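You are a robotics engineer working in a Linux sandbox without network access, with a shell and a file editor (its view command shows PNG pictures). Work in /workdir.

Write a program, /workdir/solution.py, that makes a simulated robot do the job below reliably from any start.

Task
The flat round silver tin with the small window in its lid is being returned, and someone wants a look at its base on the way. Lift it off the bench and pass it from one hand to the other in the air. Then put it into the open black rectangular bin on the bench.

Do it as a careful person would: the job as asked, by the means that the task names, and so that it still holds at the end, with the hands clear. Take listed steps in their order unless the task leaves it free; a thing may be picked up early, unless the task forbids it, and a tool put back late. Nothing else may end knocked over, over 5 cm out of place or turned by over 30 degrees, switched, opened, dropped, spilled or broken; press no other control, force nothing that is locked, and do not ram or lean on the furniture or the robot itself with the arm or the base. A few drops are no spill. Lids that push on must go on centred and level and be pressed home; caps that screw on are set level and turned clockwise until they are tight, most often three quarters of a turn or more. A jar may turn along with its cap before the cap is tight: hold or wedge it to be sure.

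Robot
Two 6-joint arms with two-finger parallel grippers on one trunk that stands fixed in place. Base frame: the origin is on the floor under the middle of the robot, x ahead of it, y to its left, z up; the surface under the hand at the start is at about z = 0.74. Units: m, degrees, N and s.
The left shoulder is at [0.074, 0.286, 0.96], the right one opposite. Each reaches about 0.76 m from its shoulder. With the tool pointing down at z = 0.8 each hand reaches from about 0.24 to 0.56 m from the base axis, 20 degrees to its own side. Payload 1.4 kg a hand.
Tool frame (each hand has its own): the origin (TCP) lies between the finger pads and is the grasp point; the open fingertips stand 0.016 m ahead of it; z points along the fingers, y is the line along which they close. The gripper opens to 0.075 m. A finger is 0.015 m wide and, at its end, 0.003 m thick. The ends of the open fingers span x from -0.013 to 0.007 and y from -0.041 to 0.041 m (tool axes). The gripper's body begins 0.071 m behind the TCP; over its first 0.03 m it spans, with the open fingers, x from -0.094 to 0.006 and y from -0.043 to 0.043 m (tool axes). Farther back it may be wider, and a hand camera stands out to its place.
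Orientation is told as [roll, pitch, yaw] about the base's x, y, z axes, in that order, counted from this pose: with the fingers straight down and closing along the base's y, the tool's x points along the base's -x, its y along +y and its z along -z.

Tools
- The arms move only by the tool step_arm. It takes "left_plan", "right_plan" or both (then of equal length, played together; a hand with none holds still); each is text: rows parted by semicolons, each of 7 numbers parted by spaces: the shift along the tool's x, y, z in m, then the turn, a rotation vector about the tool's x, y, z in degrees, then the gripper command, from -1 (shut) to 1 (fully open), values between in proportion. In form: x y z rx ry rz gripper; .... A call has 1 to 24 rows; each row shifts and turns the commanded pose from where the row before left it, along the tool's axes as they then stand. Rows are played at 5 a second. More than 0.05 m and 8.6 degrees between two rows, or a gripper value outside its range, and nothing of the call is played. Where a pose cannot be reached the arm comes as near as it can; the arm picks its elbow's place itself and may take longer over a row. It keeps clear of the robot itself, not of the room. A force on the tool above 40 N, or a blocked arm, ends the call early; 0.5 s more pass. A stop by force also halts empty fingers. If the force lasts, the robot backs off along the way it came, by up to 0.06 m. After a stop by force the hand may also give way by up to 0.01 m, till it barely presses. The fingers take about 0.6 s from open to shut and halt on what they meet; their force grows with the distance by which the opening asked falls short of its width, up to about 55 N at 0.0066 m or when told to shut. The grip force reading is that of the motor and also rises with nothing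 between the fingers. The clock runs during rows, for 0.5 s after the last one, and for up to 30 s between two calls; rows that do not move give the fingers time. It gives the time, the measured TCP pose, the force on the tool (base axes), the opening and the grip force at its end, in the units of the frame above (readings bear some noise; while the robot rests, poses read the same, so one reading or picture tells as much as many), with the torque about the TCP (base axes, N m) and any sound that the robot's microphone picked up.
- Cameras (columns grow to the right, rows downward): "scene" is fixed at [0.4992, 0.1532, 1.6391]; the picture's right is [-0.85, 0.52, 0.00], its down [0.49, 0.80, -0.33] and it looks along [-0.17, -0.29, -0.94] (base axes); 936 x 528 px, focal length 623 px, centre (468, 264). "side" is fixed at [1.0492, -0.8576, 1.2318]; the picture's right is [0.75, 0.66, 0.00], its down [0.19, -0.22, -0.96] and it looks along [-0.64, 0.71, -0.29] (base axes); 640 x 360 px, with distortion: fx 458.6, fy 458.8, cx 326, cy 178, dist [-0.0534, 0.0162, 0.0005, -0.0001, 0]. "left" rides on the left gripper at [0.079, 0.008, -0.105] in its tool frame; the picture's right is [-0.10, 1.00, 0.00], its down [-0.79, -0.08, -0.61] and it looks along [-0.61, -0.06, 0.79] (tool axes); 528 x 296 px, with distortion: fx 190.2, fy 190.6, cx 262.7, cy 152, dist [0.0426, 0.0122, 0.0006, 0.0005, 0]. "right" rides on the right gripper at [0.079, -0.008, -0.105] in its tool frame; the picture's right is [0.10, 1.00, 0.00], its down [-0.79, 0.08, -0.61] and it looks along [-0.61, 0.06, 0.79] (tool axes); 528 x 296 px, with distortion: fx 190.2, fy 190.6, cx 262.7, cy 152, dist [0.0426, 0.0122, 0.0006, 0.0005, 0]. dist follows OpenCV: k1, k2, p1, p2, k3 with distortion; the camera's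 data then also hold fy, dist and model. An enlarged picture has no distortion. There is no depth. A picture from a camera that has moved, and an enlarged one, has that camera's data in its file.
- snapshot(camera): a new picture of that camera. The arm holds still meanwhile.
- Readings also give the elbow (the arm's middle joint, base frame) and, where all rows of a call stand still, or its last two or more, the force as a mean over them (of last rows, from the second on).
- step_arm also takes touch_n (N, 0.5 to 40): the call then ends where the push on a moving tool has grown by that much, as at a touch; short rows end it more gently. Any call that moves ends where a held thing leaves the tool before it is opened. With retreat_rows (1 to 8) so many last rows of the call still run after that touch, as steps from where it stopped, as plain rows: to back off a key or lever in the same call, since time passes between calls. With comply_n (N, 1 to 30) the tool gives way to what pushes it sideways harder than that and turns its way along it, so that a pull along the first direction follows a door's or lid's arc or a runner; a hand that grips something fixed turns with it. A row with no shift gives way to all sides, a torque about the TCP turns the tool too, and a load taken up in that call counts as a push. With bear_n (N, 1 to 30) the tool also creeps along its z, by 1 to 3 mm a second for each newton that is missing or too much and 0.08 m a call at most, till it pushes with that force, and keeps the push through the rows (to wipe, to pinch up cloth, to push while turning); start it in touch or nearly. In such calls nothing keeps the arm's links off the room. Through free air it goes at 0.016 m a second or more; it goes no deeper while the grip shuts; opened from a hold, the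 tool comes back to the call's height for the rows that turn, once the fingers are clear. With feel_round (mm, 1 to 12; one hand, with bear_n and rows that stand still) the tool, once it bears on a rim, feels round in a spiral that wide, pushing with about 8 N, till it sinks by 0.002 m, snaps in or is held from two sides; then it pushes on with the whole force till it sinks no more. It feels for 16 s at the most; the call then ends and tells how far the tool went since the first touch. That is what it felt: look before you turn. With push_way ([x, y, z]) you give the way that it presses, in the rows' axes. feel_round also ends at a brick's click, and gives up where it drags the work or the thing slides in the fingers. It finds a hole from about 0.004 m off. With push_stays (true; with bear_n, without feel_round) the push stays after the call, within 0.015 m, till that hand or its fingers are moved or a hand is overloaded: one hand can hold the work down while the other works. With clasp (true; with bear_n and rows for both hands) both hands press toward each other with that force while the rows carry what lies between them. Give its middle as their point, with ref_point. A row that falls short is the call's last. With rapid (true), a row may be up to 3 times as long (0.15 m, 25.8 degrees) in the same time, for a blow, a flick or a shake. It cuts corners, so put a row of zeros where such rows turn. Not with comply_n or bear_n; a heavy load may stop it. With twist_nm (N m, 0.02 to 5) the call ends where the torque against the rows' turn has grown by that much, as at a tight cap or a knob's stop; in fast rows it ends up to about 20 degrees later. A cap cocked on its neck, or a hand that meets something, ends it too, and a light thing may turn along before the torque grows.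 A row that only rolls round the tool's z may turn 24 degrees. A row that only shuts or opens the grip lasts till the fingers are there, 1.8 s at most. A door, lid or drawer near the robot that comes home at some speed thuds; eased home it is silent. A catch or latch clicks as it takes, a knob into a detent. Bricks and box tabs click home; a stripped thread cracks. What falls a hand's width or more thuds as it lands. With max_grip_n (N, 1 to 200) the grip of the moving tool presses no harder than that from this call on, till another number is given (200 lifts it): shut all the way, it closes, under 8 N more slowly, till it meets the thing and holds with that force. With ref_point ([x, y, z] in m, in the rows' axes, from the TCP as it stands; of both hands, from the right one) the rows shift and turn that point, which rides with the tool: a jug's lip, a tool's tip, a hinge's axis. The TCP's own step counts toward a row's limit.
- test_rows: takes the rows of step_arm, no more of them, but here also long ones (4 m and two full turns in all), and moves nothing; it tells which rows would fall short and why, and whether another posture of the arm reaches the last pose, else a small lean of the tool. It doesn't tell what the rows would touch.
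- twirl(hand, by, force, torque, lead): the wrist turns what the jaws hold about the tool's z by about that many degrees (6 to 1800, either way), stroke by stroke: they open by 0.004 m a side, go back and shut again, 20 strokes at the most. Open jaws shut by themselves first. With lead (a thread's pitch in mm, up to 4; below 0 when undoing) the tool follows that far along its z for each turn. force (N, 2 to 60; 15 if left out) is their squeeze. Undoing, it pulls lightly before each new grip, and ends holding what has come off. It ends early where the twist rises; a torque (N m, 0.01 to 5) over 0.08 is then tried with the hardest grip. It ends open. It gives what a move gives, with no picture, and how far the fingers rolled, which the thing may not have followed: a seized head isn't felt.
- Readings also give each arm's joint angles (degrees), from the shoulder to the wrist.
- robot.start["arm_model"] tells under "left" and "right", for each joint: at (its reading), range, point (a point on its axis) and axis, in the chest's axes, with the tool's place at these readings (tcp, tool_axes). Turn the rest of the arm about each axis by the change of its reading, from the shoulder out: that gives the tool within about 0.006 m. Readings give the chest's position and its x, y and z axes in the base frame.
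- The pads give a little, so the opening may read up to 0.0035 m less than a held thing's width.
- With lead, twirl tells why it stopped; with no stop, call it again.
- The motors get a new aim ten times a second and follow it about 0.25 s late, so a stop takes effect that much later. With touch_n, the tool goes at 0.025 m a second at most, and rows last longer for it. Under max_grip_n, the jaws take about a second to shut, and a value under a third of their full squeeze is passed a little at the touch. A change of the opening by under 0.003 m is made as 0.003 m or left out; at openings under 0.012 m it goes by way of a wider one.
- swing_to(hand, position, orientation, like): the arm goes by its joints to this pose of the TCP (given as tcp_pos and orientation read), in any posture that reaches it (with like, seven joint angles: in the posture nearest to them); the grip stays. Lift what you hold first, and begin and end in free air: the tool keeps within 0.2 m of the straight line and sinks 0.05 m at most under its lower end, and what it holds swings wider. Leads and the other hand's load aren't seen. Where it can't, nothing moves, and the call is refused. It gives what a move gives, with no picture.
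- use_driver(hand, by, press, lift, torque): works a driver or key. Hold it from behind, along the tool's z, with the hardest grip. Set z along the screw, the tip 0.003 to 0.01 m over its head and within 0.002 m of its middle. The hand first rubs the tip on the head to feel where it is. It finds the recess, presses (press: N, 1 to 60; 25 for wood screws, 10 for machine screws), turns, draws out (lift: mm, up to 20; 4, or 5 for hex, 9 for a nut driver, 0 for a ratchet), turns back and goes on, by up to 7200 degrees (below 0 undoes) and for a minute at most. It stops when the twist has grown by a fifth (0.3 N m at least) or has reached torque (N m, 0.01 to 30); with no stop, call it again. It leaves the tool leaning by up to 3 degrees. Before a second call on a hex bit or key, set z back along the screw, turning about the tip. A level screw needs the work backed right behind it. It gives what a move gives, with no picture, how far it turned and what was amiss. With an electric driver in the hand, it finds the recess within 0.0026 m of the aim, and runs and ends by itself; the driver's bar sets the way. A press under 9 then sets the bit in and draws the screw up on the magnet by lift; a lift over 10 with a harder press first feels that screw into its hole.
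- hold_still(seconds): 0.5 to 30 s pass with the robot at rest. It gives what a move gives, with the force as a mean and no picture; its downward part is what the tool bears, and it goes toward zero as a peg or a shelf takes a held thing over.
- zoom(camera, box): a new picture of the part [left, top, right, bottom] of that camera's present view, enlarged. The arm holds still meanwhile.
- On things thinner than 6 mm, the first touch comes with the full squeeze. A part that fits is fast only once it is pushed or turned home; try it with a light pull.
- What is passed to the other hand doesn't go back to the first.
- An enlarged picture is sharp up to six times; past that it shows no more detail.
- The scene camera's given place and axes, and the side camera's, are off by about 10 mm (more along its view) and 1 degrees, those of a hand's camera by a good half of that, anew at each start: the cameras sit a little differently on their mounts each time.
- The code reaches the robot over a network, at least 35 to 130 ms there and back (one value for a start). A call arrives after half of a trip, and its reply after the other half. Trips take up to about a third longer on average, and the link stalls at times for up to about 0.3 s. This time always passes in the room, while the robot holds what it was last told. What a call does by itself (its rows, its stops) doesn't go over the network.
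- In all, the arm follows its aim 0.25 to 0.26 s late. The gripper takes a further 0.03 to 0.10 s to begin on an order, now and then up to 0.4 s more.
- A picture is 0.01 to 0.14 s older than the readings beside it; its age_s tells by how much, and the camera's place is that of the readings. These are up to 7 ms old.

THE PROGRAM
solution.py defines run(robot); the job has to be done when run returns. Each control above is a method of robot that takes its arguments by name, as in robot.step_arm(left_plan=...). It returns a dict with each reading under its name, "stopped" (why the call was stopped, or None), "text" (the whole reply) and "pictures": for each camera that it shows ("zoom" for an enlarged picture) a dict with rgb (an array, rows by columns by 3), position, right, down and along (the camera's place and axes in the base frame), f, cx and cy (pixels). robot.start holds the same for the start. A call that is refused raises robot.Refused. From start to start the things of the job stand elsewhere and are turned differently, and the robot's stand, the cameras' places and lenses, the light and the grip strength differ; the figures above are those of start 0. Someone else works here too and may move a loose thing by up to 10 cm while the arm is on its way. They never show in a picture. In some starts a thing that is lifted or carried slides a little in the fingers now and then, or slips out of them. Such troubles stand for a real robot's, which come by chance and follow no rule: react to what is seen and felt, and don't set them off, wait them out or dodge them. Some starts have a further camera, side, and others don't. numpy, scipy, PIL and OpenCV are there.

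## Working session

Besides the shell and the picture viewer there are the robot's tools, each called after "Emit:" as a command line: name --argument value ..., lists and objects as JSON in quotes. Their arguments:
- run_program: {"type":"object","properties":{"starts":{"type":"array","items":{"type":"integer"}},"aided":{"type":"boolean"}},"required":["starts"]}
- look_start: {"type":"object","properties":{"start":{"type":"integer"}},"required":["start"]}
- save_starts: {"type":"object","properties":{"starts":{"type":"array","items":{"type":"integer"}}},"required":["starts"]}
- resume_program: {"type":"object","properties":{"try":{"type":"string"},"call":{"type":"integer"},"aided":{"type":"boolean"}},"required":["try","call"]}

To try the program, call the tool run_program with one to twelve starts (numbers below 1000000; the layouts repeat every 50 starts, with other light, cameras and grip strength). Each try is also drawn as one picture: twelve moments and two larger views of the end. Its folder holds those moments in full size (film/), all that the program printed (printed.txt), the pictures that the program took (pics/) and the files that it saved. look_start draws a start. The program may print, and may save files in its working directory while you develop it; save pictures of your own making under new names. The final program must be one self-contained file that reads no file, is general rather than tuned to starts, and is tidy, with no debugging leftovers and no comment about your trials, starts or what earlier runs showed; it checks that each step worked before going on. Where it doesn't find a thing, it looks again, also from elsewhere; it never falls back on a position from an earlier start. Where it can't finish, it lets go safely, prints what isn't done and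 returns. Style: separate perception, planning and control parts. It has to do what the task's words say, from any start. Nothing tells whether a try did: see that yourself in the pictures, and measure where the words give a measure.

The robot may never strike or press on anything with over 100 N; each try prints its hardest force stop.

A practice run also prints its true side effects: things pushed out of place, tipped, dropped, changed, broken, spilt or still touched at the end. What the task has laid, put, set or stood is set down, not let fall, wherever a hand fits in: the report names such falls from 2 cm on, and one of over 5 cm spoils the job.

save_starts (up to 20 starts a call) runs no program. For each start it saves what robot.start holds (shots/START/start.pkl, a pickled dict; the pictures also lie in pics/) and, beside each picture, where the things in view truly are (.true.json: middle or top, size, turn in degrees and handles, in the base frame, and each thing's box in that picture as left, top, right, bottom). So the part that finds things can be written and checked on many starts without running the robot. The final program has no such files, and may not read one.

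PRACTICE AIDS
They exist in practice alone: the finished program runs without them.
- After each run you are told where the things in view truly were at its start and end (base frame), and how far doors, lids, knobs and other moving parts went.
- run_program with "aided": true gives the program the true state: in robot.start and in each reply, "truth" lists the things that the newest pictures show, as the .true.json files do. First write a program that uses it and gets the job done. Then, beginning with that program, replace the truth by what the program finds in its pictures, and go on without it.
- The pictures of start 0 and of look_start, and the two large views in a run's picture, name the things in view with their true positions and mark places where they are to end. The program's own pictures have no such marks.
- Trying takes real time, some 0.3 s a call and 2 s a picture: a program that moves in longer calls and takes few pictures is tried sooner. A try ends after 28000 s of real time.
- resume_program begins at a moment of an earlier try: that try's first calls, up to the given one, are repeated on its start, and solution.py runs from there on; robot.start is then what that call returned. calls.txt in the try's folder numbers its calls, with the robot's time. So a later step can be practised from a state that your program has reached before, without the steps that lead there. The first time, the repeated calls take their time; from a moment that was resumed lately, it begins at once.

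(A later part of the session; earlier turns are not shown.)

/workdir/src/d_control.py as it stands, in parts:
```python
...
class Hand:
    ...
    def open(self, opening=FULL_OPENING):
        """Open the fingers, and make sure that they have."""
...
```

Emit:
run_program --starts '[348,329]' --aided true

```text
start 348: the program ran to its end; ended at 82 s after 58 calls; force stops 0; side effects: none; picture: runs/023_start348/film.png
truly, at the start (base frame, m): desiccant tin middle [0.605, -0.137, 0.752], turned 37.0 degrees; returns bin middle [0.526, 0.124, 0.775], turned 87.0 degrees; keystone jack middle [0.566, -0.47, 0.755], turned -98.0 degrees; keystone jack middle [0.567, -0.501, 0.755], turned -107.0 degrees; keystone jack middle [0.571, -0.537, 0.755], turned -114.0 degrees; white test lead middle [0.551, 0.324, 0.743]; lithium cell middle [0.568, -0.37, 0.749], turned -83.0 degrees; keystone jack middle [0.616, -0.505, 0.755], turned -97.0 degrees; keystone jack middle [0.618, -0.472, 0.755], turned -108.0 degrees; jacks bin middle [0.615, -0.51, 0.762], turned -90.0 degrees; keystone jack middle [0.62, -0.541, 0.755], turned -65.0 degrees; lithium cell middle [0.612, -0.37, 0.749], turned -88.0 degrees
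truly, at the end (base frame, m): desiccant tin middle [0.567, 0.106, 0.756], turned 163.0 degrees; returns bin middle [0.526, 0.124, 0.775], turned 87.0 degrees; white test lead middle [0.551, 0.324, 0.743]; lithium cell middle [0.568, -0.37, 0.749], turned -83.0 degrees; white lead second plug middle [0.532, 0.473, 0.746], turned 0.0 degrees; keystone jack middle [0.566, -0.47, 0.755], turned -98.0 degrees; white lead first plug middle [0.572, 0.448, 0.746], turned 0.0 degrees; lithium cell middle [0.612, -0.37, 0.749], turned -88.0 degrees; keystone jack middle [0.567, -0.501, 0.755], turned -107.0 degrees; green test lead middle [0.621, 0.324, 0.743]; green lead second plug middle [0.602, 0.473, 0.746], turned 0.0 degrees; keystone jack middle [0.571, -0.537, 0.755], turned -114.0 degrees; keystone jack middle [0.618, -0.472, 0.755], turned -108.0 degrees; lithium cell middle [0.656, -0.37, 0.749], turned -93.0 degrees; keystone jack middle [0.616, -0.505, 0.755], turned -97.0 degrees; jacks bin middle [0.615, -0.51, 0.762], turned -90.0 degrees
truly, parts that move: insert press power switch turns from -24 (shut) to 24 (open) degrees: -24 at the start, -24 to -24 on the way, -24 at the end; insert press handle slides from 0 (shut) to 62 (open) mm: -0 at the start, -0 to -0 on the way, -0 at the end; cell tester test button slides from 0 (shut) to 3 (open) mm: -0 at the start, -0 to -0 on the way, -0 at the end; cable tester test button slides from 0 (shut) to 3 (open) mm: -0 at the start, -0 to -0 on the way, -0 at the end
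Done: the tin was passed from hand to hand and lies in the bin.

start 329: the program ran to its end; ended at 91 s after 72 calls; force stops 0; side effects: none; picture: runs/023_start329/film.png
truly, at the start (base frame, m): desiccant tin middle [0.527, -0.117, 0.752], turned 68.0 degrees; returns bin middle [0.52, 0.087, 0.775], turned -74.0 degrees
truly, at the end (base frame, m): desiccant tin middle [0.507, 0.05, 0.756], turned 162.0 degrees; returns bin middle [0.52, 0.087, 0.775], turned -74.0 degrees; white test lead middle [0.601, 0.324, 0.743]; lithium cell middle [0.618, -0.37, 0.749], turned -83.0 degrees; keystone jack middle [0.616, -0.47, 0.755], turned -98.0 degrees; white lead first plug middle [0.622, 0.448, 0.746], turned 0.0 degrees; keystone jack middle [0.617, -0.501, 0.755], turned -107.0 degrees; lithium cell middle [0.662, -0.37, 0.749], turned -88.0 degrees; green test lead middle [0.671, 0.324, 0.743]; keystone jack middle [0.621, -0.538, 0.755], turned -114.0 degrees; green lead second plug middle [0.652, 0.473, 0.746], turned 0.0 degrees; keystone jack middle [0.668, -0.472, 0.755], turned -108.0 degrees; keystone jack middle [0.666, -0.505, 0.755], turned -97.0 degrees; lithium cell middle [0.706, -0.37, 0.749], turned -93.0 degrees; jacks bin middle [0.665, -0.51, 0.762], turned -90.0 degrees; green lead first plug middle [0.692, 0.448, 0.746], turned 0.0 degrees
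truly, parts that move: insert press power switch turns from -24 (shut) to 24 (open) degrees: -24 at the start, -24 to -24 on the way, -24 at the end; insert press handle slides from 0 (shut) to 62 (open) mm: -0 at the start, -0 to -0 on the way, -0 at the end; cell tester test button slides from 0 (shut) to 3 (open) mm: -0 at the start, -0 to -0 on the way, -0 at the end
Setback: the tin has moved.
Done: the tin was passed from hand to hand and lies in the bin.
```

```bash
cd /workdir && cat > solution.py <<'E'
import numpy as np
def run(robot):
    s = robot.start
    for k in ("t", "left_tcp_pos", "left_orientation", "left_wrist_force", "left_joint angles", "left_grip_width"):
        print(k, s.get(k))
    for cam in ("side", "scene", "left"):
        r = robot.snapshot(camera=cam)
        if cam == "scene":
            print([(x["name"], x["centre"], x["yaw"], x["tilt"]) for x in r.get("truth", []) if x["name"] in ("desiccant tin", "returns bin")])
E
sed -n '/placing/,$p' runs/023_start348/dev.txt | cut -c1-250
```

```text
## placing tool=([474.5 107.1 794.8] z[ -0.3 -28.6 -49.6] yaw 179) held=([-1.8  0.  18.4] z[  0.  -57.3   0. ] yaw 180)
 41 t 55.8 step l rows 7  at [473.2 149.1 958.7] F [-13.0, -0.4, -4.2] w 24.6/75.0 q [ 8 45 52 78 60  9] 
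 42 snapshot {'camera': 'left'} tin [0.472, 0.137, 0.939] yaw 106.0 tilt 61 bin [0.526, 0.124, 0.775] yaw 87.0 tilt 0
## held held=([-1.7  0.  18.2] z[  0.  -57.3   0. ] yaw 180) was=([-1.8  0.  18.4] z[  0.  -57.3   0. ] yaw 180) tin=([474.5 140.5 942.5] z[ -0.6 -49.6  28.7] yaw 61)
## follow bin hand=([472.9 149.7 958.3] z[  4.1 -25.3 -51.2] yaw 179) skew [-3.9 -4.2  2.5] bin=([528.3 138.1 741.8] z[-0.   0.  57.3] yaw 89)
## placing tool=([560.7 105.  785.4] z[ 46.9   0.8 -32.9] yaw -89) held=([-1.7  0.  18.2] z[  0.  -57.3   0. ] yaw 180)
 43 t 61.7 step l rows 14  at [483.6 104.7 926.1] F [5.5, -1.8, -2.7] w 24.6/75.0 q [ 26  10 135 -20 109 106] 
 44 t 62.7 step l rows 2  at [500.4 105.  893.3] F [-3.6, 1.3, 1.5] w 24.6/75.0 q [ 25  19 134 -28 108 106] 
 45 t 63.6 step l rows 1  at [506.6 102.4 894.2] F [-4.1, 1.3, -1.4] w 24.6/75.0 q [ 25  20 132 -28 108 106] 
 46 snapshot {'camera': 'left'} tin [0.514, 0.098, 0.901] yaw -177.0 tilt 28 bin [0.526, 0.124, 0.775] yaw 87.0 tilt 0
## held held=([-0.9  0.  20.7] z[  0.  -57.3  -0. ] yaw -180) was=([-1.7  0.  18.2] z[  0.  -57.3   0. ] yaw 180) tin=([523.7 104.5 882.5] z[33.7 -0.1 46.3] yaw 163)
## follow bin hand=([507.  103.2 894.6] z[ 50.5  -0.9 -27. ] yaw -89) skew [ 4.  -2.  -0.4] seen=([535.2 129.9 725.2] z[-0.  -0.  57.3] yaw 89) bin=([528.3 138.1 741.8] z[-0.   0.  57.3] yaw 89)
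 47 t 65.6 step l rows 2  at [524.5  99.  861.3] F [-4.3, 2.0, 0.6] w 24.6/75.0 q [ 25  27 124 -20 108 106] 
 48 snapshot {'camera': 'left'} tin [0.533, 0.094, 0.865] yaw -175.0 tilt 34 bin [0.526, 0.124, 0.775] yaw 87.0 tilt 0
## held held=([-1.3  0.  21. ] z[  0.  -57.3  -0. ] yaw -180) was=([-0.9  0.  20.7] z[  0.  -57.3  -0. ] yaw -180) tin=([542.4 101.2 849.9] z[32.1  0.7 47.5] yaw 163)
## follow bin hand=([525.   99.5 861.7] z[ 46.9   0.8 -33. ] yaw -89) skew [ 3.  -1.9 -0.7] seen=([531.3 130.  725. ] z[-0.  -0.  57.3] yaw 89) bin=([531.4 134.4 734.3] z[-0.   0.  57.3] yaw 89)
 49 t 67.6 step l rows 1  at [524.6  97.4 854.8] F [-1.0, 0.4, 0.8] w 24.6/75.0 q [ 25  28 124 -22 108 106] 
 50 t 69.2 step l rows 5  at [546.   99.5 797. ] F [-5.2, 2.1, 2.7] w 24.6/75.0 q [ 23  41 119 -29 107 105] 
 51 t 70.0 step l rows 1  at [552.5  96.9 803.2] F [-3.0, 0.9, -0.1] w 24.6/75.0 q [ 23  41 118 -29 107 105] 
 52 t 71.7 step l rows 6  at [563.3 100.7 769.3] F [-4.0, 1.1, 1.8] w 24.6/75.0 q [ 22  48 114 -32 106 105] 
## down gap=[-0.6  1.2 -4.4] overreach=[ 0.6 -1.2  0.4]
 53 t 72.5 step l rows 1  at [563.4 100.8 769.4] F [-3.1, 0.9, 2.4] w 24.6/75.0 q [ 22  48 114 -32 106 105] 
 54 t 73.5 step l rows 1  at [565.3 100.5 771.2] F [-1.7, 0.0, 2.1] w 54.6/75.0 q [ 22  48 114 -32 106 105] 
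 55 t 75.5 step l rows 7  at [544.6  99.  816.4] F [3.0, -0.6, -3.4] w 54.6/75.0 q [ 24  38 121 -30 108 105] 
 56 t 77.3 step l rows 6  at [484.5  98.3 924.1] F [1.1, 0.2, -2.9] w 54.6/75.0 q [ 28  11 127  -6 110 108] 
 57 snapshot {'camera': 'left'} tin [0.567, 0.106, 0.756] yaw 163.0 tilt 0 bin [0.526, 0.124, 0.775] yaw 87.0 tilt 0
## check tin=([568.9 114.  741.8] z[ 1.2  0.3 57.3] yaw -0)
 58 t 81.5 step l rows 14  at [328.  326.9 977. ] F [0.1, -0.5, -2.1] w 74.6/75.0 q [ -4  -4 108  62  92  -4] 
```

Emit:
resume_program --try "022_start348" --call 57 --aided true

```text
start 348: the program ran to its end; ended at 73 s after 3 calls; force stops 0; side effects: desiccant is still touched; picture: runs/024_start348/film.png
truly, at the start (base frame, m): desiccant tin middle [0.605, -0.137, 0.752], turned 37.0 degrees; returns bin middle [0.526, 0.124, 0.775], turned 87.0 degrees; keystone jack middle [0.566, -0.47, 0.755], turned -98.0 degrees; keystone jack middle [0.567, -0.501, 0.755], turned -107.0 degrees; keystone jack middle [0.571, -0.537, 0.755], turned -114.0 degrees; white test lead middle [0.551, 0.324, 0.743]; lithium cell middle [0.568, -0.37, 0.749], turned -83.0 degrees; keystone jack middle [0.616, -0.505, 0.755], turned -97.0 degrees; keystone jack middle [0.618, -0.472, 0.755], turned -108.0 degrees; jacks bin middle [0.615, -0.51, 0.762], turned -90.0 degrees; keystone jack middle [0.62, -0.541, 0.755], turned -65.0 degrees; lithium cell middle [0.612, -0.37, 0.749], turned -88.0 degrees
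truly, at the end (base frame, m): desiccant tin middle [0.556, 0.111, 0.8], turned -173.0 degrees; returns bin middle [0.526, 0.124, 0.775], turned 87.0 degrees; white test lead middle [0.551, 0.324, 0.743]; green test lead middle [0.621, 0.324, 0.743]; insert press power switch middle [0.734, -0.028, 0.795], turned to -24.0 degrees (shut -24.0, open 24.0); insert press middle [0.81, 0.04, 0.885], turned -90.0 degrees; insert press handle middle [0.803, 0.04, 0.957], slid to -0.0 (shut 0.0, open 0.062); lithium cell middle [0.568, -0.37, 0.749], turned -83.0 degrees; tester remote middle [0.77, 0.35, 0.758], turned -90.0 degrees; white lead first plug middle [0.572, 0.448, 0.746], turned 0.0 degrees; green lead first plug middle [0.642, 0.448, 0.746], turned 0.0 degrees; keystone jack middle [0.566, -0.47, 0.755], turned -98.0 degrees; white lead second plug middle [0.532, 0.473, 0.746], turned 0.0 degrees; tape cassette middle [0.885, 0.205, 0.748], turned -95.0 degrees; cable tester test button middle [0.72, 0.43, 0.78], slid to -0.0 (shut 0.0, open 0.003); lithium cell middle [0.612, -0.37, 0.749], turned -88.0 degrees
truly, parts that move: insert press power switch turns from -24 (shut) to 24 (open) degrees: -24 at the start, -24 to -24 on the way, -24 at the end; insert press handle slides from 0 (shut) to 62 (open) mm: -0 at the start, -0 to -0 on the way, -0 at the end; cell tester test button slides from 0 (shut) to 3 (open) mm: -0 at the start, -0 to -0 on the way, -0 at the end; cable tester test button slides from 0 (shut) to 3 (open) mm: -0 at the start, -0 to -0 on the way, -0 at the end
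t 73.0
left_tcp_pos [0.5455, 0.1153, 0.7977]
left_orientation [-51.4, 1.4, 89.3]
left_wrist_force [-4.5, 0.1, 2.2]
left_joint angles [21.0, 40.2, 0.0, 121.4, -31.4, 105.0, 104.1]
left_grip_width 0.0246
[('desiccant tin', [0.556, 0.111, 0.8], -173.0, 34), ('returns bin', [0.526, 0.124, 0.775], 87.0, 0)]
```

Emit:
resume_program --try "022_start348" --call 59 --aided true

```text
start 348: the program ran to its end; ended at 75 s after 3 calls; force stops 0; side effects: desiccant is still touched; picture: runs/025_start348/film.png
truly, at the start (base frame, m): desiccant tin middle [0.605, -0.137, 0.752], turned 37.0 degrees; returns bin middle [0.526, 0.124, 0.775], turned 87.0 degrees; keystone jack middle [0.566, -0.47, 0.755], turned -98.0 degrees; keystone jack middle [0.567, -0.501, 0.755], turned -107.0 degrees; keystone jack middle [0.571, -0.537, 0.755], turned -114.0 degrees; white test lead middle [0.551, 0.324, 0.743]; lithium cell middle [0.568, -0.37, 0.749], turned -83.0 degrees; keystone jack middle [0.616, -0.505, 0.755], turned -97.0 degrees; keystone jack middle [0.618, -0.472, 0.755], turned -108.0 degrees; jacks bin middle [0.615, -0.51, 0.762], turned -90.0 degrees; keystone jack middle [0.62, -0.541, 0.755], turned -65.0 degrees; lithium cell middle [0.612, -0.37, 0.749], turned -88.0 degrees
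truly, at the end (base frame, m): desiccant tin middle [0.564, 0.11, 0.806], turned -173.0 degrees; returns bin middle [0.526, 0.124, 0.775], turned 87.0 degrees; white test lead middle [0.551, 0.324, 0.743]; insert press power switch middle [0.734, -0.028, 0.795], turned to -24.0 degrees (shut -24.0, open 24.0); green test lead middle [0.621, 0.324, 0.743]; insert press middle [0.81, 0.04, 0.885], turned -90.0 degrees; insert press handle middle [0.803, 0.04, 0.957], slid to -0.0 (shut 0.0, open 0.062); tester remote middle [0.77, 0.35, 0.758], turned -90.0 degrees; lithium cell middle [0.568, -0.37, 0.749], turned -83.0 degrees; white lead first plug middle [0.572, 0.448, 0.746], turned 0.0 degrees; green lead first plug middle [0.642, 0.448, 0.746], turned 0.0 degrees; keystone jack middle [0.566, -0.47, 0.755], turned -98.0 degrees; tape cassette middle [0.885, 0.205, 0.748], turned -95.0 degrees; cable tester test button middle [0.72, 0.43, 0.78], slid to -0.0 (shut 0.0, open 0.003); white lead second plug middle [0.532, 0.473, 0.746], turned 0.0 degrees; lithium cell middle [0.612, -0.37, 0.749], turned -88.0 degrees
truly, parts that move: insert press power switch turns from -24 (shut) to 24 (open) degrees: -24 at the start, -24 to -24 on the way, -24 at the end; insert press handle slides from 0 (shut) to 62 (open) mm: -0 at the start, -0 to -0 on the way, -0 at the end; cable tester test button slides from 0 (shut) to 3 (open) mm: -0 at the start, -0 to -0 on the way, -0 at the end
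t 74.5
left_tcp_pos [0.5532, 0.114, 0.8038]
left_orientation [-52.5, 1.8, 89.3]
left_wrist_force [1.1, -1.7, 1.3]
left_joint angles [20.8, 40.4, 0.0, 120.1, -31.5, 104.7, 103.9]
left_grip_width 0.0246
[('desiccant tin', [0.564, 0.11, 0.806], -173.0, 33), ('returns bin', [0.526, 0.124, 0.775], 87.0, 0)]
```

Emit:
resume_program --try "022_start348" --call 60 --aided true

```text
start 348: the program ran to its end; ended at 77 s after 3 calls; force stops 0; side effects: desiccant is still touched; bin returns is still touched; picture: runs/026_start348/film.png
truly, at the start (base frame, m): desiccant tin middle [0.605, -0.137, 0.752], turned 37.0 degrees; returns bin middle [0.526, 0.124, 0.775], turned 87.0 degrees; keystone jack middle [0.566, -0.47, 0.755], turned -98.0 degrees; keystone jack middle [0.567, -0.501, 0.755], turned -107.0 degrees; keystone jack middle [0.571, -0.537, 0.755], turned -114.0 degrees; white test lead middle [0.551, 0.324, 0.743]; lithium cell middle [0.568, -0.37, 0.749], turned -83.0 degrees; keystone jack middle [0.616, -0.505, 0.755], turned -97.0 degrees; keystone jack middle [0.618, -0.472, 0.755], turned -108.0 degrees; jacks bin middle [0.615, -0.51, 0.762], turned -90.0 degrees; keystone jack middle [0.62, -0.541, 0.755], turned -65.0 degrees; lithium cell middle [0.612, -0.37, 0.749], turned -88.0 degrees
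truly, at the end (base frame, m): desiccant tin middle [0.592, 0.107, 0.809], turned -174.0 degrees; returns bin middle [0.552, 0.12, 0.775], turned 86.0 degrees; insert press power switch middle [0.734, -0.028, 0.795], turned to -24.0 degrees (shut -24.0, open 24.0); white test lead middle [0.551, 0.324, 0.743]; green test lead middle [0.621, 0.324, 0.743]; insert press middle [0.81, 0.04, 0.885], turned -90.0 degrees; insert press handle middle [0.803, 0.04, 0.957], slid to -0.0 (shut 0.0, open 0.062); tester remote middle [0.77, 0.35, 0.758], turned -90.0 degrees; tape cassette middle [0.885, 0.205, 0.748], turned -95.0 degrees; lithium cell middle [0.568, -0.37, 0.749], turned -83.0 degrees; white lead first plug middle [0.572, 0.448, 0.746], turned 0.0 degrees; green lead first plug middle [0.642, 0.448, 0.746], turned 0.0 degrees; keystone jack middle [0.566, -0.47, 0.755], turned -98.0 degrees; cable tester test button middle [0.72, 0.43, 0.78], slid to -0.0 (shut 0.0, open 0.003); label printer print button middle [0.883, 0.292, 0.788], slid to -0.0 (shut 0.0, open 0.003); lithium cell middle [0.612, -0.37, 0.749], turned -88.0 degrees
truly, parts that move: insert press power switch turns from -24 (shut) to 24 (open) degrees: -24 at the start, -24 to -24 on the way, -24 at the end; insert press handle slides from 0 (shut) to 62 (open) mm: -0 at the start, -0 to -0 on the way, -0 at the end; cable tester test button slides from 0 (shut) to 3 (open) mm: -0 at the start, -0 to -0 on the way, -0 at the end; label printer print button slides from 0 (shut) to 3 (open) mm: -0 at the start, -0 to -0 on the way, -0 at the end
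t 76.3
left_tcp_pos [0.5808, 0.1116, 0.8021]
left_orientation [-58.3, 2.3, 89.0]
left_wrist_force [-5.1, -0.2, 8.2]
left_joint angles [20.0, 46.2, 0.0, 116.0, -39.3, 104.9, 102.2]
left_grip_width 0.0244
[('desiccant tin', [0.592, 0.107, 0.809], -174.0, 27), ('returns bin', [0.552, 0.12, 0.775], 86.0, 0)]
```

```bash
cd /workdir && ls runs/026_start348/pics runs/025_start348/pics && python3 - <<'E'
from PIL import Image
import glob
ims=[]
for r in ('025','026'):
    f=sorted(glob.glob(f'runs/{r}_start348/pics/*_side.png'))[-1]
    ims.append(Image.open(f).convert('RGB'))
W,H=ims[0].size
m=Image.new('RGB',(W*2*1,H*1))
for i,im in enumerate(ims): m.paste(im,(i*W,0))
m=m.resize((W*3,int(H*1.5)),Image.LANCZOS)
m.save('viz/s348.png')
E
```

```text
runs/025_start348/pics:
074_side.json
074_side.png
075_scene.json
075_scene.png
076_left.json
076_left.png

runs/026_start348/pics:
075_side.json
075_side.png
076_scene.json
076_scene.png
077_left.json
077_left.png
```

View /workdir/viz/s348.png

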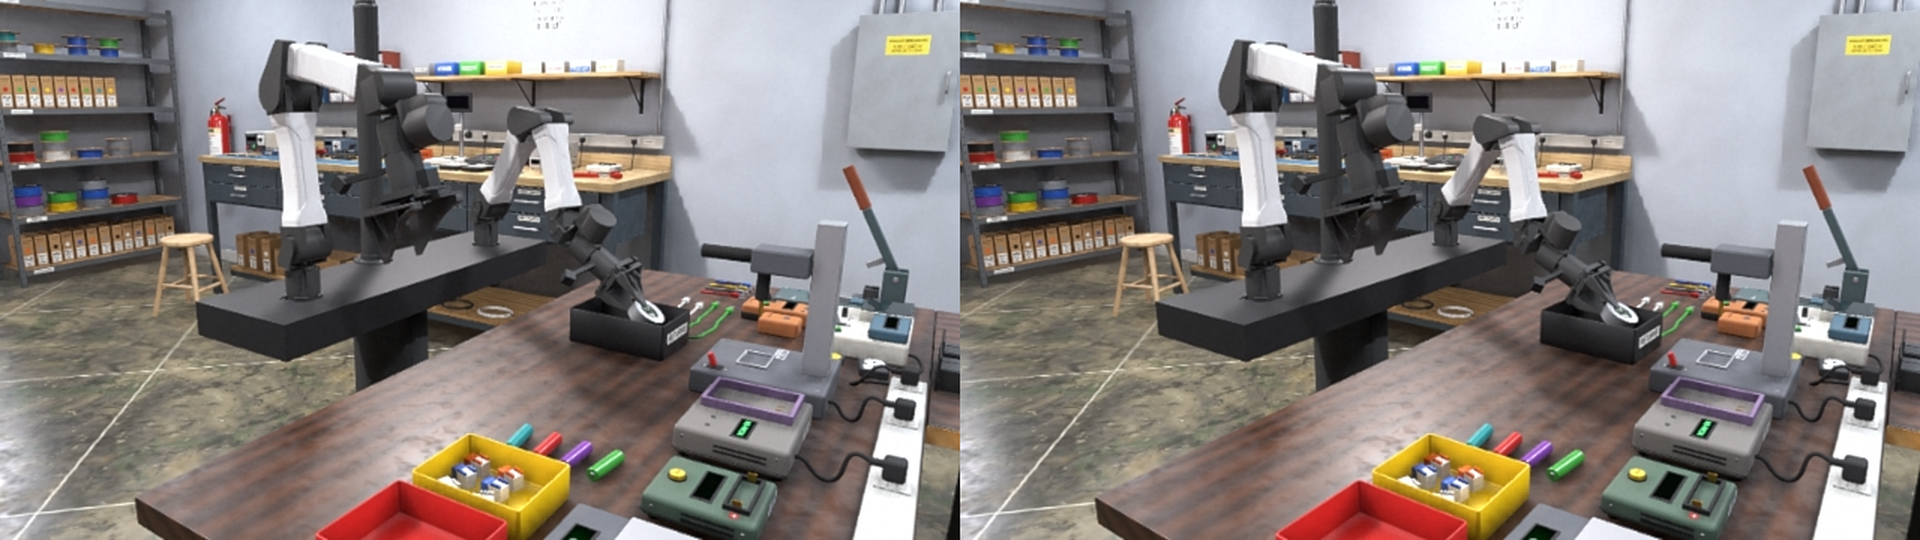

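```bash
cd /workdir && cp final_v1.py solution.py && cat devlib.py && sed -n 1,103p src/a_head.py && cat runs/022_start348/pics/062_left.json
```

```text
import numpy as np, pickle, time
from scipy.spatial.transform import Rotation as Rot
np.set_printoptions(precision=4,suppress=True,linewidth=160)
R0=np.diag([-1.,1,-1])
def ori2R(o): return Rot.from_euler('xyz',o,degrees=True).as_matrix()@R0
def R2ori(R): return Rot.from_matrix(R@R0.T).as_euler('xyz',degrees=True)
def Rz(a): return Rot.from_euler('z',a,degrees=True).as_matrix()
def Ry(a): return Rot.from_euler('y',a,degrees=True).as_matrix()
def Rx(a): return Rot.from_euler('x',a,degrees=True).as_matrix()
def pose(r,h): return np.array(r[h+'_tcp_pos']),ori2R(r[h+'_orientation'])
def rows(p0,Ra,p1,Rb,g,step=0.03,ang=7):
    rv=Rot.from_matrix(Ra.T@Rb).as_rotvec()
    n=int(max(1,np.ceil(np.linalg.norm(p1-p0)/step),np.ceil(np.degrees(np.linalg.norm(rv))/ang)))
    out=[]
    for k in range(n):
        Rk=Ra@Rot.from_rotvec(rv*k/n).as_matrix()
        out.append(np.r_[Rk.T@(p1-p0)/n,np.degrees(rv)/n,g])
    return out
def txt(rs): return '; '.join(' '.join('%.5f'%v for v in r) for r in rs)
class B:
    def __init__(s,robot):
        s.r=robot; s.last=robot.start; s.cmd={h:pose(robot.start,h) for h in('left','right')}; s.g={'left':1,'right':1}; s.log=[]
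    def go(s,h,p,R,g=None,step=0.03,ang=7,**kw):
        if g is not None: s.g[h]=g
        p=np.array(p,float)
        rs=rows(*s.cmd[h],p,R,s.g[h],step,ang)
        for k in range(0,len(rs),24):
            s.last=s.r.step_arm(**{h+'_plan':txt(rs[k:k+24])},**kw)
            if s.last['stopped']: print('STOP',s.last['stopped'])
        s.cmd[h]=(p,R)
        pm,Rm=pose(s.last,h)
        print(h,'t',s.last['t'],'cmd',p,'err',pm-p,np.degrees(Rot.from_matrix(Rm@R.T).as_rotvec()).round(1),'F',s.last[h+'_wrist_force'],'w',s.last[h+'_grip_width'],s.last[h+'_finger_force'],'q',s.last[h+'_joint angles'])
        return s.last
    def keep(s,name,r):
        s.log.append((name,r)); pickle.dump(s.log,open('log.pkl','wb'))
def proj(c,P):
    d=np.atleast_2d(P)-c['position']; z=d@c['along']; x=d@c['right']/z; y=d@c['down']/z
    if 'dist' in c:
        k1,k2,p1,p2,k3=c['dist']; r2=x*x+y*y; m=1+k1*r2+k2*r2*r2+k3*r2**3
        x,y=x*m+2*p1*x*y+p2*(r2+2*x*x),y*m+p1*(r2+2*y*y)+2*p2*x*y
    return np.c_[c['cx']+c['f']*x,c['cy']+c.get('fy',c['f'])*y]
"""Lift the silver tin, show its base, pass it to the other hand and lay it in the black bin."""

from dataclasses import dataclass

import cv2
import numpy as np
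from scipy.spatial import cKDTree
from scipy.spatial.transform import Rotation

# Sizes in metres, angles in degrees unless a name says otherwise.
BENCH_Z = 0.74
TIN_RADIUS = 0.033
TIN_HEIGHT = 0.025
WINDOW_RADIUS = 0.0198
BIN_HALF = np.array([0.07, 0.10])
BIN_HEIGHT = 0.07
BIN_WALL = 0.004
BIN_FLOOR = 0.004
FULL_OPENING = 0.075

UP = np.array([0.0, 0.0, 1.0])
POINTING_DOWN = np.diag([-1.0, 1.0, -1.0])


# ======================================================================================
# Geometry
# ======================================================================================

def unit(vectors):
    return vectors / np.linalg.norm(vectors, axis=-1, keepdims=True)


def turn(axes, angles):
    """Rotation matrix (or a stack of them) from angles about fixed axes, such as "z" or "yz"."""
    return Rotation.from_euler(axes, angles, degrees=True).as_matrix()


def turn_by(vector):
    """Rotation matrix from a rotation vector in degrees."""
    return Rotation.from_rotvec(vector, degrees=True).as_matrix()


def turn_vector(matrix):
    return Rotation.from_matrix(matrix).as_rotvec(degrees=True)


def turn_between(start, end):
    """The smallest rotation that takes one direction to another."""
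    return Rotation.align_vectors([end], [start])[0].as_matrix()


def angle_between(a, b):
    return float(np.degrees(np.arccos(np.clip(unit(a) @ unit(b), -1.0, 1.0))))


def bearing(vector):
    return float(np.degrees(np.arctan2(vector[1], vector[0])))


@dataclass(frozen=True)
class Pose:
    """A frame: its origin, and its axes as the columns of a matrix."""

    at: np.ndarray
    axes: np.ndarray

    def __mul__(self, other):
        return Pose(self.outward(other.at), self.axes @ other.axes)

    def inverse(self):
        return Pose(-self.axes.T @ self.at, self.axes.T)

    def outward(self, points):
        """Points of this frame, told in the parent frame."""
        return np.asarray(points) @ self.axes.T + self.at

    def inward(self, points):
        """Points of the parent frame, told in this frame."""
        return (np.asarray(points) - self.at) @ self.axes

    def shifted(self, shift):
        return Pose(self.at + shift, self.axes)

    def turned(self, rotation):
        """Turned about its own axes."""
        return Pose(self.at, self.axes @ rotation)

    def nudged(self, change):
        """Shifted by change[:3] and turned about its origin by change[3:], in the parent's axes."""
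        return Pose(self.at + change[:3], turn_by(change[3:]) @ self.axes)

    def toward(self, other, share):
        swing = turn_vector(other.axes @ self.axes.T)
        return self.nudged(share * np.r_[other.at - self.at, swing])

    def gap_to(self, other):
        """Distance and angle to another pose."""
        swing = turn_vector(other.axes @ self.axes.T)
        return float(np.linalg.norm(other.at - self.at)), float(np.linalg.norm(swing))


def upright(x, y, z, yaw=0.0):
    return Pose(np.array([x, y, z], float), turn("z", yaw))
{"position": [0.404, 0.0465, 0.946], "right": [-0.5439, 0.0671, -0.8366], "down": [-0.4473, 0.8202, 0.3566], "along": [0.71, 0.5681, -0.4161], "f": 190.2, "cx": 262.7, "cy": 152.0, "fy": 190.6, "dist": [0.0426, 0.0122, 0.0006, 0.0005, 0], "model": "radial", "age_s": 0.046}
```

```bash
cd /workdir && sed -n 1,260p src/b_perception.py
```

```text
# ======================================================================================
# Perception
# ======================================================================================

# The outline of one finger as its hand camera sees it: tool axes, mm, y counted from the pad.
FINGER_BACK = np.array([(6.5, 2.4, 13), (6.5, 3.9, 5), (6.5, 5.6, -5), (6.5, 7.7, -15),
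                        (6.5, 12.1, -25), (6.5, 16.3, -35), (6.5, 20.5, -45), (6.5, 23.2, -52)]) / 1000
FINGER_FRONT = np.array([(-8, 0.8, 13), (-14, 0.6, 6), (-22, 0.8, -3), (-31, 1.5, -13),
                         (-40, 2.1, -23), (-50, 3.0, -33)]) / 1000
FINGER_TIP = np.array([6.5, 1.0, 12.7]) / 1000
ALONG_Y = np.array([0.0, 1.0, 0.0])
TONES = np.array([[1 / 3, 1 / 3, 1 / 3], [2, -1, -1], [0, 1.5, -1.5]], np.float32).T
ANY_TONE, BRIGHTNESS, WOOD_TONE = np.zeros(3), np.array([1.0, 0.0, 0.0]), np.array([0.0, 2.0, 0.0])
FAINT_EDGE = 0.1
FIXED_CAMERA_SLANT = 1.0
HAND_CAMERA_SLANT = 5.0


def camera_pose(picture):
    axes = np.array([picture["right"], picture["down"], picture["along"]], float).T
    return Pose(np.array(picture["position"], float), Rotation.from_matrix(axes).as_matrix())


class View:
    """A picture with its camera's pose."""

    def __init__(self, picture, pose):
        self.pose = pose
        self.focal = np.array([picture["f"], picture.get("fy", picture["f"])])
        self.centre = np.array([picture["cx"], picture["cy"]]) - 0.5
        self.distortion = picture.get("dist")
        self.colours = cv2.GaussianBlur(picture["rgb"].astype(np.float32), (0, 0), 0.8) + 15
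        self.hidden = np.zeros(self.colours.shape[:2], np.uint8)

    def pixels(self, points):
        local = self.pose.inward(points)
        depth = np.maximum(local[..., 2], 0.01)
        x, y = local[..., 0] / depth, local[..., 1] / depth
        if self.distortion is not None:
            k1, k2, p1, p2, k3 = self.distortion
            r2 = np.minimum(x * x + y * y, 4.0)
            bulge = 1 + r2 * (k1 + r2 * (k2 + r2 * k3))
            x, y = (x * bulge + 2 * p1 * x * y + p2 * (r2 + 2 * x * x),
                    y * bulge + 2 * p2 * x * y + p1 * (r2 + 2 * y * y))
        return np.stack([x, y], axis=-1) * self.focal + self.centre

    def pixels_per_metre(self, point):
        return self.focal[0] / np.linalg.norm(point - self.pose.at)

    def near(self, places):
        """Those of these places that are near enough for the things of the job to be told from others."""
        return places[self.focal[0] / np.linalg.norm(places - self.pose.at, axis=1) > 330]

    def hide(self, points):
        """Mark the part of the picture that a convex body with these corners covers."""
        hull = cv2.convexHull(np.round(self.pixels(points)).astype(np.int32))
        cv2.fillConvexPoly(self.hidden, hull, 1)
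        cv2.polylines(self.hidden, [hull], True, 1, thickness=5)

    def hide_gripper(self, tool, opening):
        finger = np.vstack([FINGER_BACK, FINGER_FRONT, [(0.0065, 0, -0.06), (-0.093, 0.003, -0.06)]])
        for side in (1, -1):
            self.hide(tool.outward((finger + ALONG_Y * opening / 2) * [1, side, 1]))
        reach = opening / 2 + 0.028
        self.hide(tool.outward([(x, y, z) for x in (0.008, -0.093) for y in (-reach, reach)
                                for z in (-0.054, -0.13)]))

    def read(self, pixels):
        """The colours at these pixels, and whether each is in plain sight."""
        flat = pixels.reshape(-1, 2).astype(np.float32)
        rows = np.resize(flat, (len(flat) // 4096 + 1, 4096, 2))
        colours = cv2.remap(self.colours, rows, None, cv2.INTER_LINEAR, borderMode=cv2.BORDER_REPLICATE)
        hidden = cv2.remap(self.hidden, rows, None, cv2.INTER_NEAREST, borderValue=1)
        return (colours.reshape(-1, 3)[:len(flat)].reshape(pixels.shape[:-1] + (3,)),
                hidden.reshape(-1)[:len(flat)].reshape(pixels.shape[:-1]) == 0)

    def tones(self, pixels):
        """As `read`, but as log brightness, redness and yellowness, which the light changes little."""
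        colours, in_sight = self.read(pixels)
        return np.log(colours) @ TONES, in_sight

    def tones_at(self, points):
        return self.tones(self.pixels(points))


@dataclass
class Outline:
    """Edge points of a thing. `rising` points to the side of an edge that has more of the tone `cue`."""

    points: np.ndarray
    tangents: np.ndarray
    rising: np.ndarray
    cue: np.ndarray

    @staticmethod
    def of(points, tangents, rising=0.0, cue=ANY_TONE):
        return Outline(*np.broadcast_arrays(np.asarray(points, float), tangents, rising, cue))

    @staticmethod
    def of_line(start, end, count, rising=0.0, cue=ANY_TONE):
        shares = (np.arange(count)[:, None] + 0.5) / count
        return Outline.of(start + shares * (end - start), unit(end - start), rising, cue)

    @staticmethod
    def joined(parts):
        return Outline(*(np.vstack([getattr(part, name) for part in parts])
                         for name in ("points", "tangents", "rising", "cue")))

    def where(self, wanted):
        return Outline(self.points[wanted], self.tangents[wanted], self.rising[wanted], self.cue[wanted])


@dataclass
class Sighting:
    """Where a thing was seen, the share of its outline in sight and the share of that which fits."""

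    pose: Pose
    in_sight: float
    fitting: float


def edge_directions(view, pose, outline):
    """The outline's pixels, with the directions along it and across it (to the rising side)."""
    pixels = view.pixels(pose.outward(outline.points))
    along = unit(view.pixels(pose.outward(outline.points + 1e-4 * outline.tangents)) - pixels + 1e-12)
    across = np.stack([-along[:, 1], along[:, 0]], axis=-1)
    rising = view.pixels(pose.outward(outline.points + 1e-4 * outline.rising)) - pixels
    return pixels, along, np.where((rising * across).sum(axis=1, keepdims=True) < 0, -across, across)


def nearby_edges(view, pose, outline, reach):
    """For each outline point, its few best edges: how many pixels off they lie and how clear they are."""
    pixels, along, across = edge_directions(view, pose, outline)
    offsets = np.arange(-np.ceil(reach) - 1.25, np.ceil(reach) + 1.3, 0.25)
    line = pixels[:, None] + offsets[:, None] * across[:, None]
    colours = np.mean([view.read(line + aside * along[:, None])[0] for aside in (-1.5, 0, 1.5)], axis=0)
    steps = np.log(colours[:, 8:] / colours[:, :-8]) @ TONES
    linear = (colours[:, 8:] - colours[:, :-8]).mean(axis=2) / colours.mean(axis=(1, 2))[:, None]
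    steps[..., 0] = linear
    strength = np.where(outline.cue.any(axis=1)[:, None], np.einsum("pkt,pt->pk", steps, outline.cue),
                        np.linalg.norm(steps, axis=2))
    middle = np.maximum(strength[:, 1:-1], 0)
    peaks = middle * (middle >= strength[:, 2:]) * (middle > strength[:, :-2]) * view.read(line[:, 5:-5])[1]
    best = np.argsort(-peaks, axis=1)[:, :6]
    peaks = np.take_along_axis(peaks, best, axis=1)
    return offsets[5:-5][best], peaks ** 2 / (peaks ** 2 + FAINT_EDGE ** 2)


def best_step(slopes, offsets, clearness, changes, reach, tries):
    """The step in the fitted values that lays most outline points on edges, sought from many beginnings."""
    size = slopes.shape[1]
    narrowing = np.linalg.cholesky(np.linalg.inv(np.eye(size) + 0.5 * slopes.T @ slopes / len(slopes) / reach ** 2))
    steps = np.random.default_rng(0).normal(size=(tries, size)) @ narrowing.T
    steps[0] = 0
    for blur in np.r_[np.geomspace(max(reach / 3, 0.8), 0.8, 8), 0.8]:
        misses = offsets - (steps @ slopes.T)[..., None]
        pulls = clearness / (1 + (misses / blur) ** 2) ** 2
        chosen = pulls.argmax(axis=2)[..., None]
        weights = np.take_along_axis(pulls, chosen, axis=2)[..., 0] / (2 * blur ** 2)
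        aims = np.take_along_axis(np.broadcast_to(offsets, misses.shape), chosen, axis=2)[..., 0]
        stiffness = (slopes.T * weights[:, None]) @ slopes + np.eye(size)
        steps = np.linalg.solve(stiffness, ((weights * aims) @ slopes - changes)[..., None])[..., 0]
    support = (clearness / (1 + (offsets - (steps @ slopes.T)[..., None]) ** 2)).max(axis=2).sum(axis=1)
    return steps[np.argmax(support - ((changes + steps) ** 2).sum(axis=1))]


def fit_outline(view, place, outline_from, spread, reach):
    """Robust fit of a thing's outline to the edges within `reach` pixels of it.

    `place` gives the thing's pose for a vector of changes whose likely sizes are `spread`;
    `outline_from` gives its outline for the camera's position in the thing's frame.
    """
    changes = np.zeros(len(spread))
    for window, tries in ((reach, 150), (reach / 2, 60), (3.0, 20), (2.0, 1)):
        pose = place(changes * spread)
        outline = outline_from(pose.inward(view.pose.at))
        pixels, _, across = edge_directions(view, pose, outline)
        slopes = np.stack([
            ((view.pixels(place((changes + 0.01 * step) * spread).outward(outline.points)) - pixels)
             * across).sum(axis=1) / 0.01 for step in np.eye(len(spread))], axis=1)
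        changes += best_step(slopes, *nearby_edges(view, pose, outline, max(window, 2.0)), changes, window, tries)
    pose = place(changes * spread)
    outline = outline_from(pose.inward(view.pose.at))
    offsets, clearness = nearby_edges(view, pose, outline, 2.0)
    in_sight = view.tones_at(pose.outward(outline.points))[1]
    fits = in_sight & ((np.abs(offsets) <= 1.25) & (clearness > 0.3)).any(axis=1)
    return Sighting(pose, float(in_sight.mean()), float(fits.sum() / max(in_sight.sum(), 1)))


def grid(*ranges):
    return np.stack(np.meshgrid(*ranges, indexing="ij"), axis=-1).reshape(-1, len(ranges))


def best_apart(scores, places, apart, count):
    """Indices of the highest scores whose places lie some way from each other."""
    scores, chosen = scores.copy(), []
    while len(chosen) < count and len(scores) and scores.max() > 0:
        chosen.append(int(scores.argmax()))
        scores[np.linalg.norm(places - places[chosen[-1]], axis=1) < apart] = 0
    return chosen


def best_of(options):
    """Of pairs of a score and a choice, the best choice, or None if there are none."""
    return max(options, key=lambda option: option[0])[1] if options else None


def mean_where(values, wanted):
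    return (values * wanted).sum(axis=-1) / np.maximum(wanted.sum(axis=-1), 1)


# ---- The hand camera's place on its gripper ------------------------------------------

def finger_outline(opening, side):
    """The edges of the finger on this side (1 or -1) of the tool's y."""
    back, front, tip = ((points + ALONG_Y * opening / 2) * [1, side, 1]
                        for points in (FINGER_BACK, FINGER_FRONT, FINGER_TIP))
    lines = [Outline.of_line(a, b, 3) for corners in (back, front) for a, b in zip(corners, corners[1:])]
    return Outline.joined([*lines, Outline.of([tip] * 3, ALONG_Y)])


def find_mount(picture, nominal, opening):
    """The hand camera's true pose in the tool frame, from the fingers in its picture."""
    view = View(picture, Pose(np.zeros(3), np.eye(3)))
    outline = Outline.joined([finger_outline(opening, side) for side in (1, -1)])
    normals = edge_directions(view, nominal.inverse(), outline)[2]
    shifts = grid(np.arange(-13, 13.1), np.arange(-13.5, 14, 1.5), np.arange(-26, 27, 2.0)) / 1000
    pixels = view.pixels(nominal.inward(outline.points) - shifts[:, None])
    steps = np.linalg.norm(view.tones(pixels + 1.5 * normals)[0] - view.tones(pixels - 1.5 * normals)[0], axis=2)
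    rough = nominal.shifted(nominal.axes @ shifts[np.argmax((steps / (steps + 0.15)).mean(axis=1))])
    fit = fit_outline(view, lambda change: rough.nudged(change).inverse(), lambda _: outline,
                      np.array([0.006] * 3 + [0.5] * 3), 3.5)
    return fit.pose.inverse() if fit.fitting > 0.6 else nominal


# ---- The tin: its frame lies in its middle, with z out of the face that is seen --------

def spokes(count):
    angles = np.arange(count) * 2 * np.pi / count
    return np.stack([np.cos(angles), np.sin(angles), np.zeros(count)], axis=1)


def tin_hull(tin):
    return tin.outward(np.vstack([TIN_RADIUS * spokes(16) + side * UP * TIN_HEIGHT / 2 for side in (1, -1)]))


def face_outline(with_window):
    out, top = spokes(48), UP * TIN_HEIGHT / 2
    along = np.cross(UP, out)
    parts = [Outline.of(TIN_RADIUS * out + top, along, -out, BRIGHTNESS)]
    if with_window:
        parts.append(Outline.of(WINDOW_RADIUS * out[::2] + top, along[::2], out[::2], BRIGHTNESS))
    return Outline.joined(parts)


def tin_likeness(view, places, axes, with_window):
    """How much the picture looks like the tin's top face at each of these places (at most 1)."""
    out, top = spokes(16), UP * TIN_HEIGHT / 2
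```

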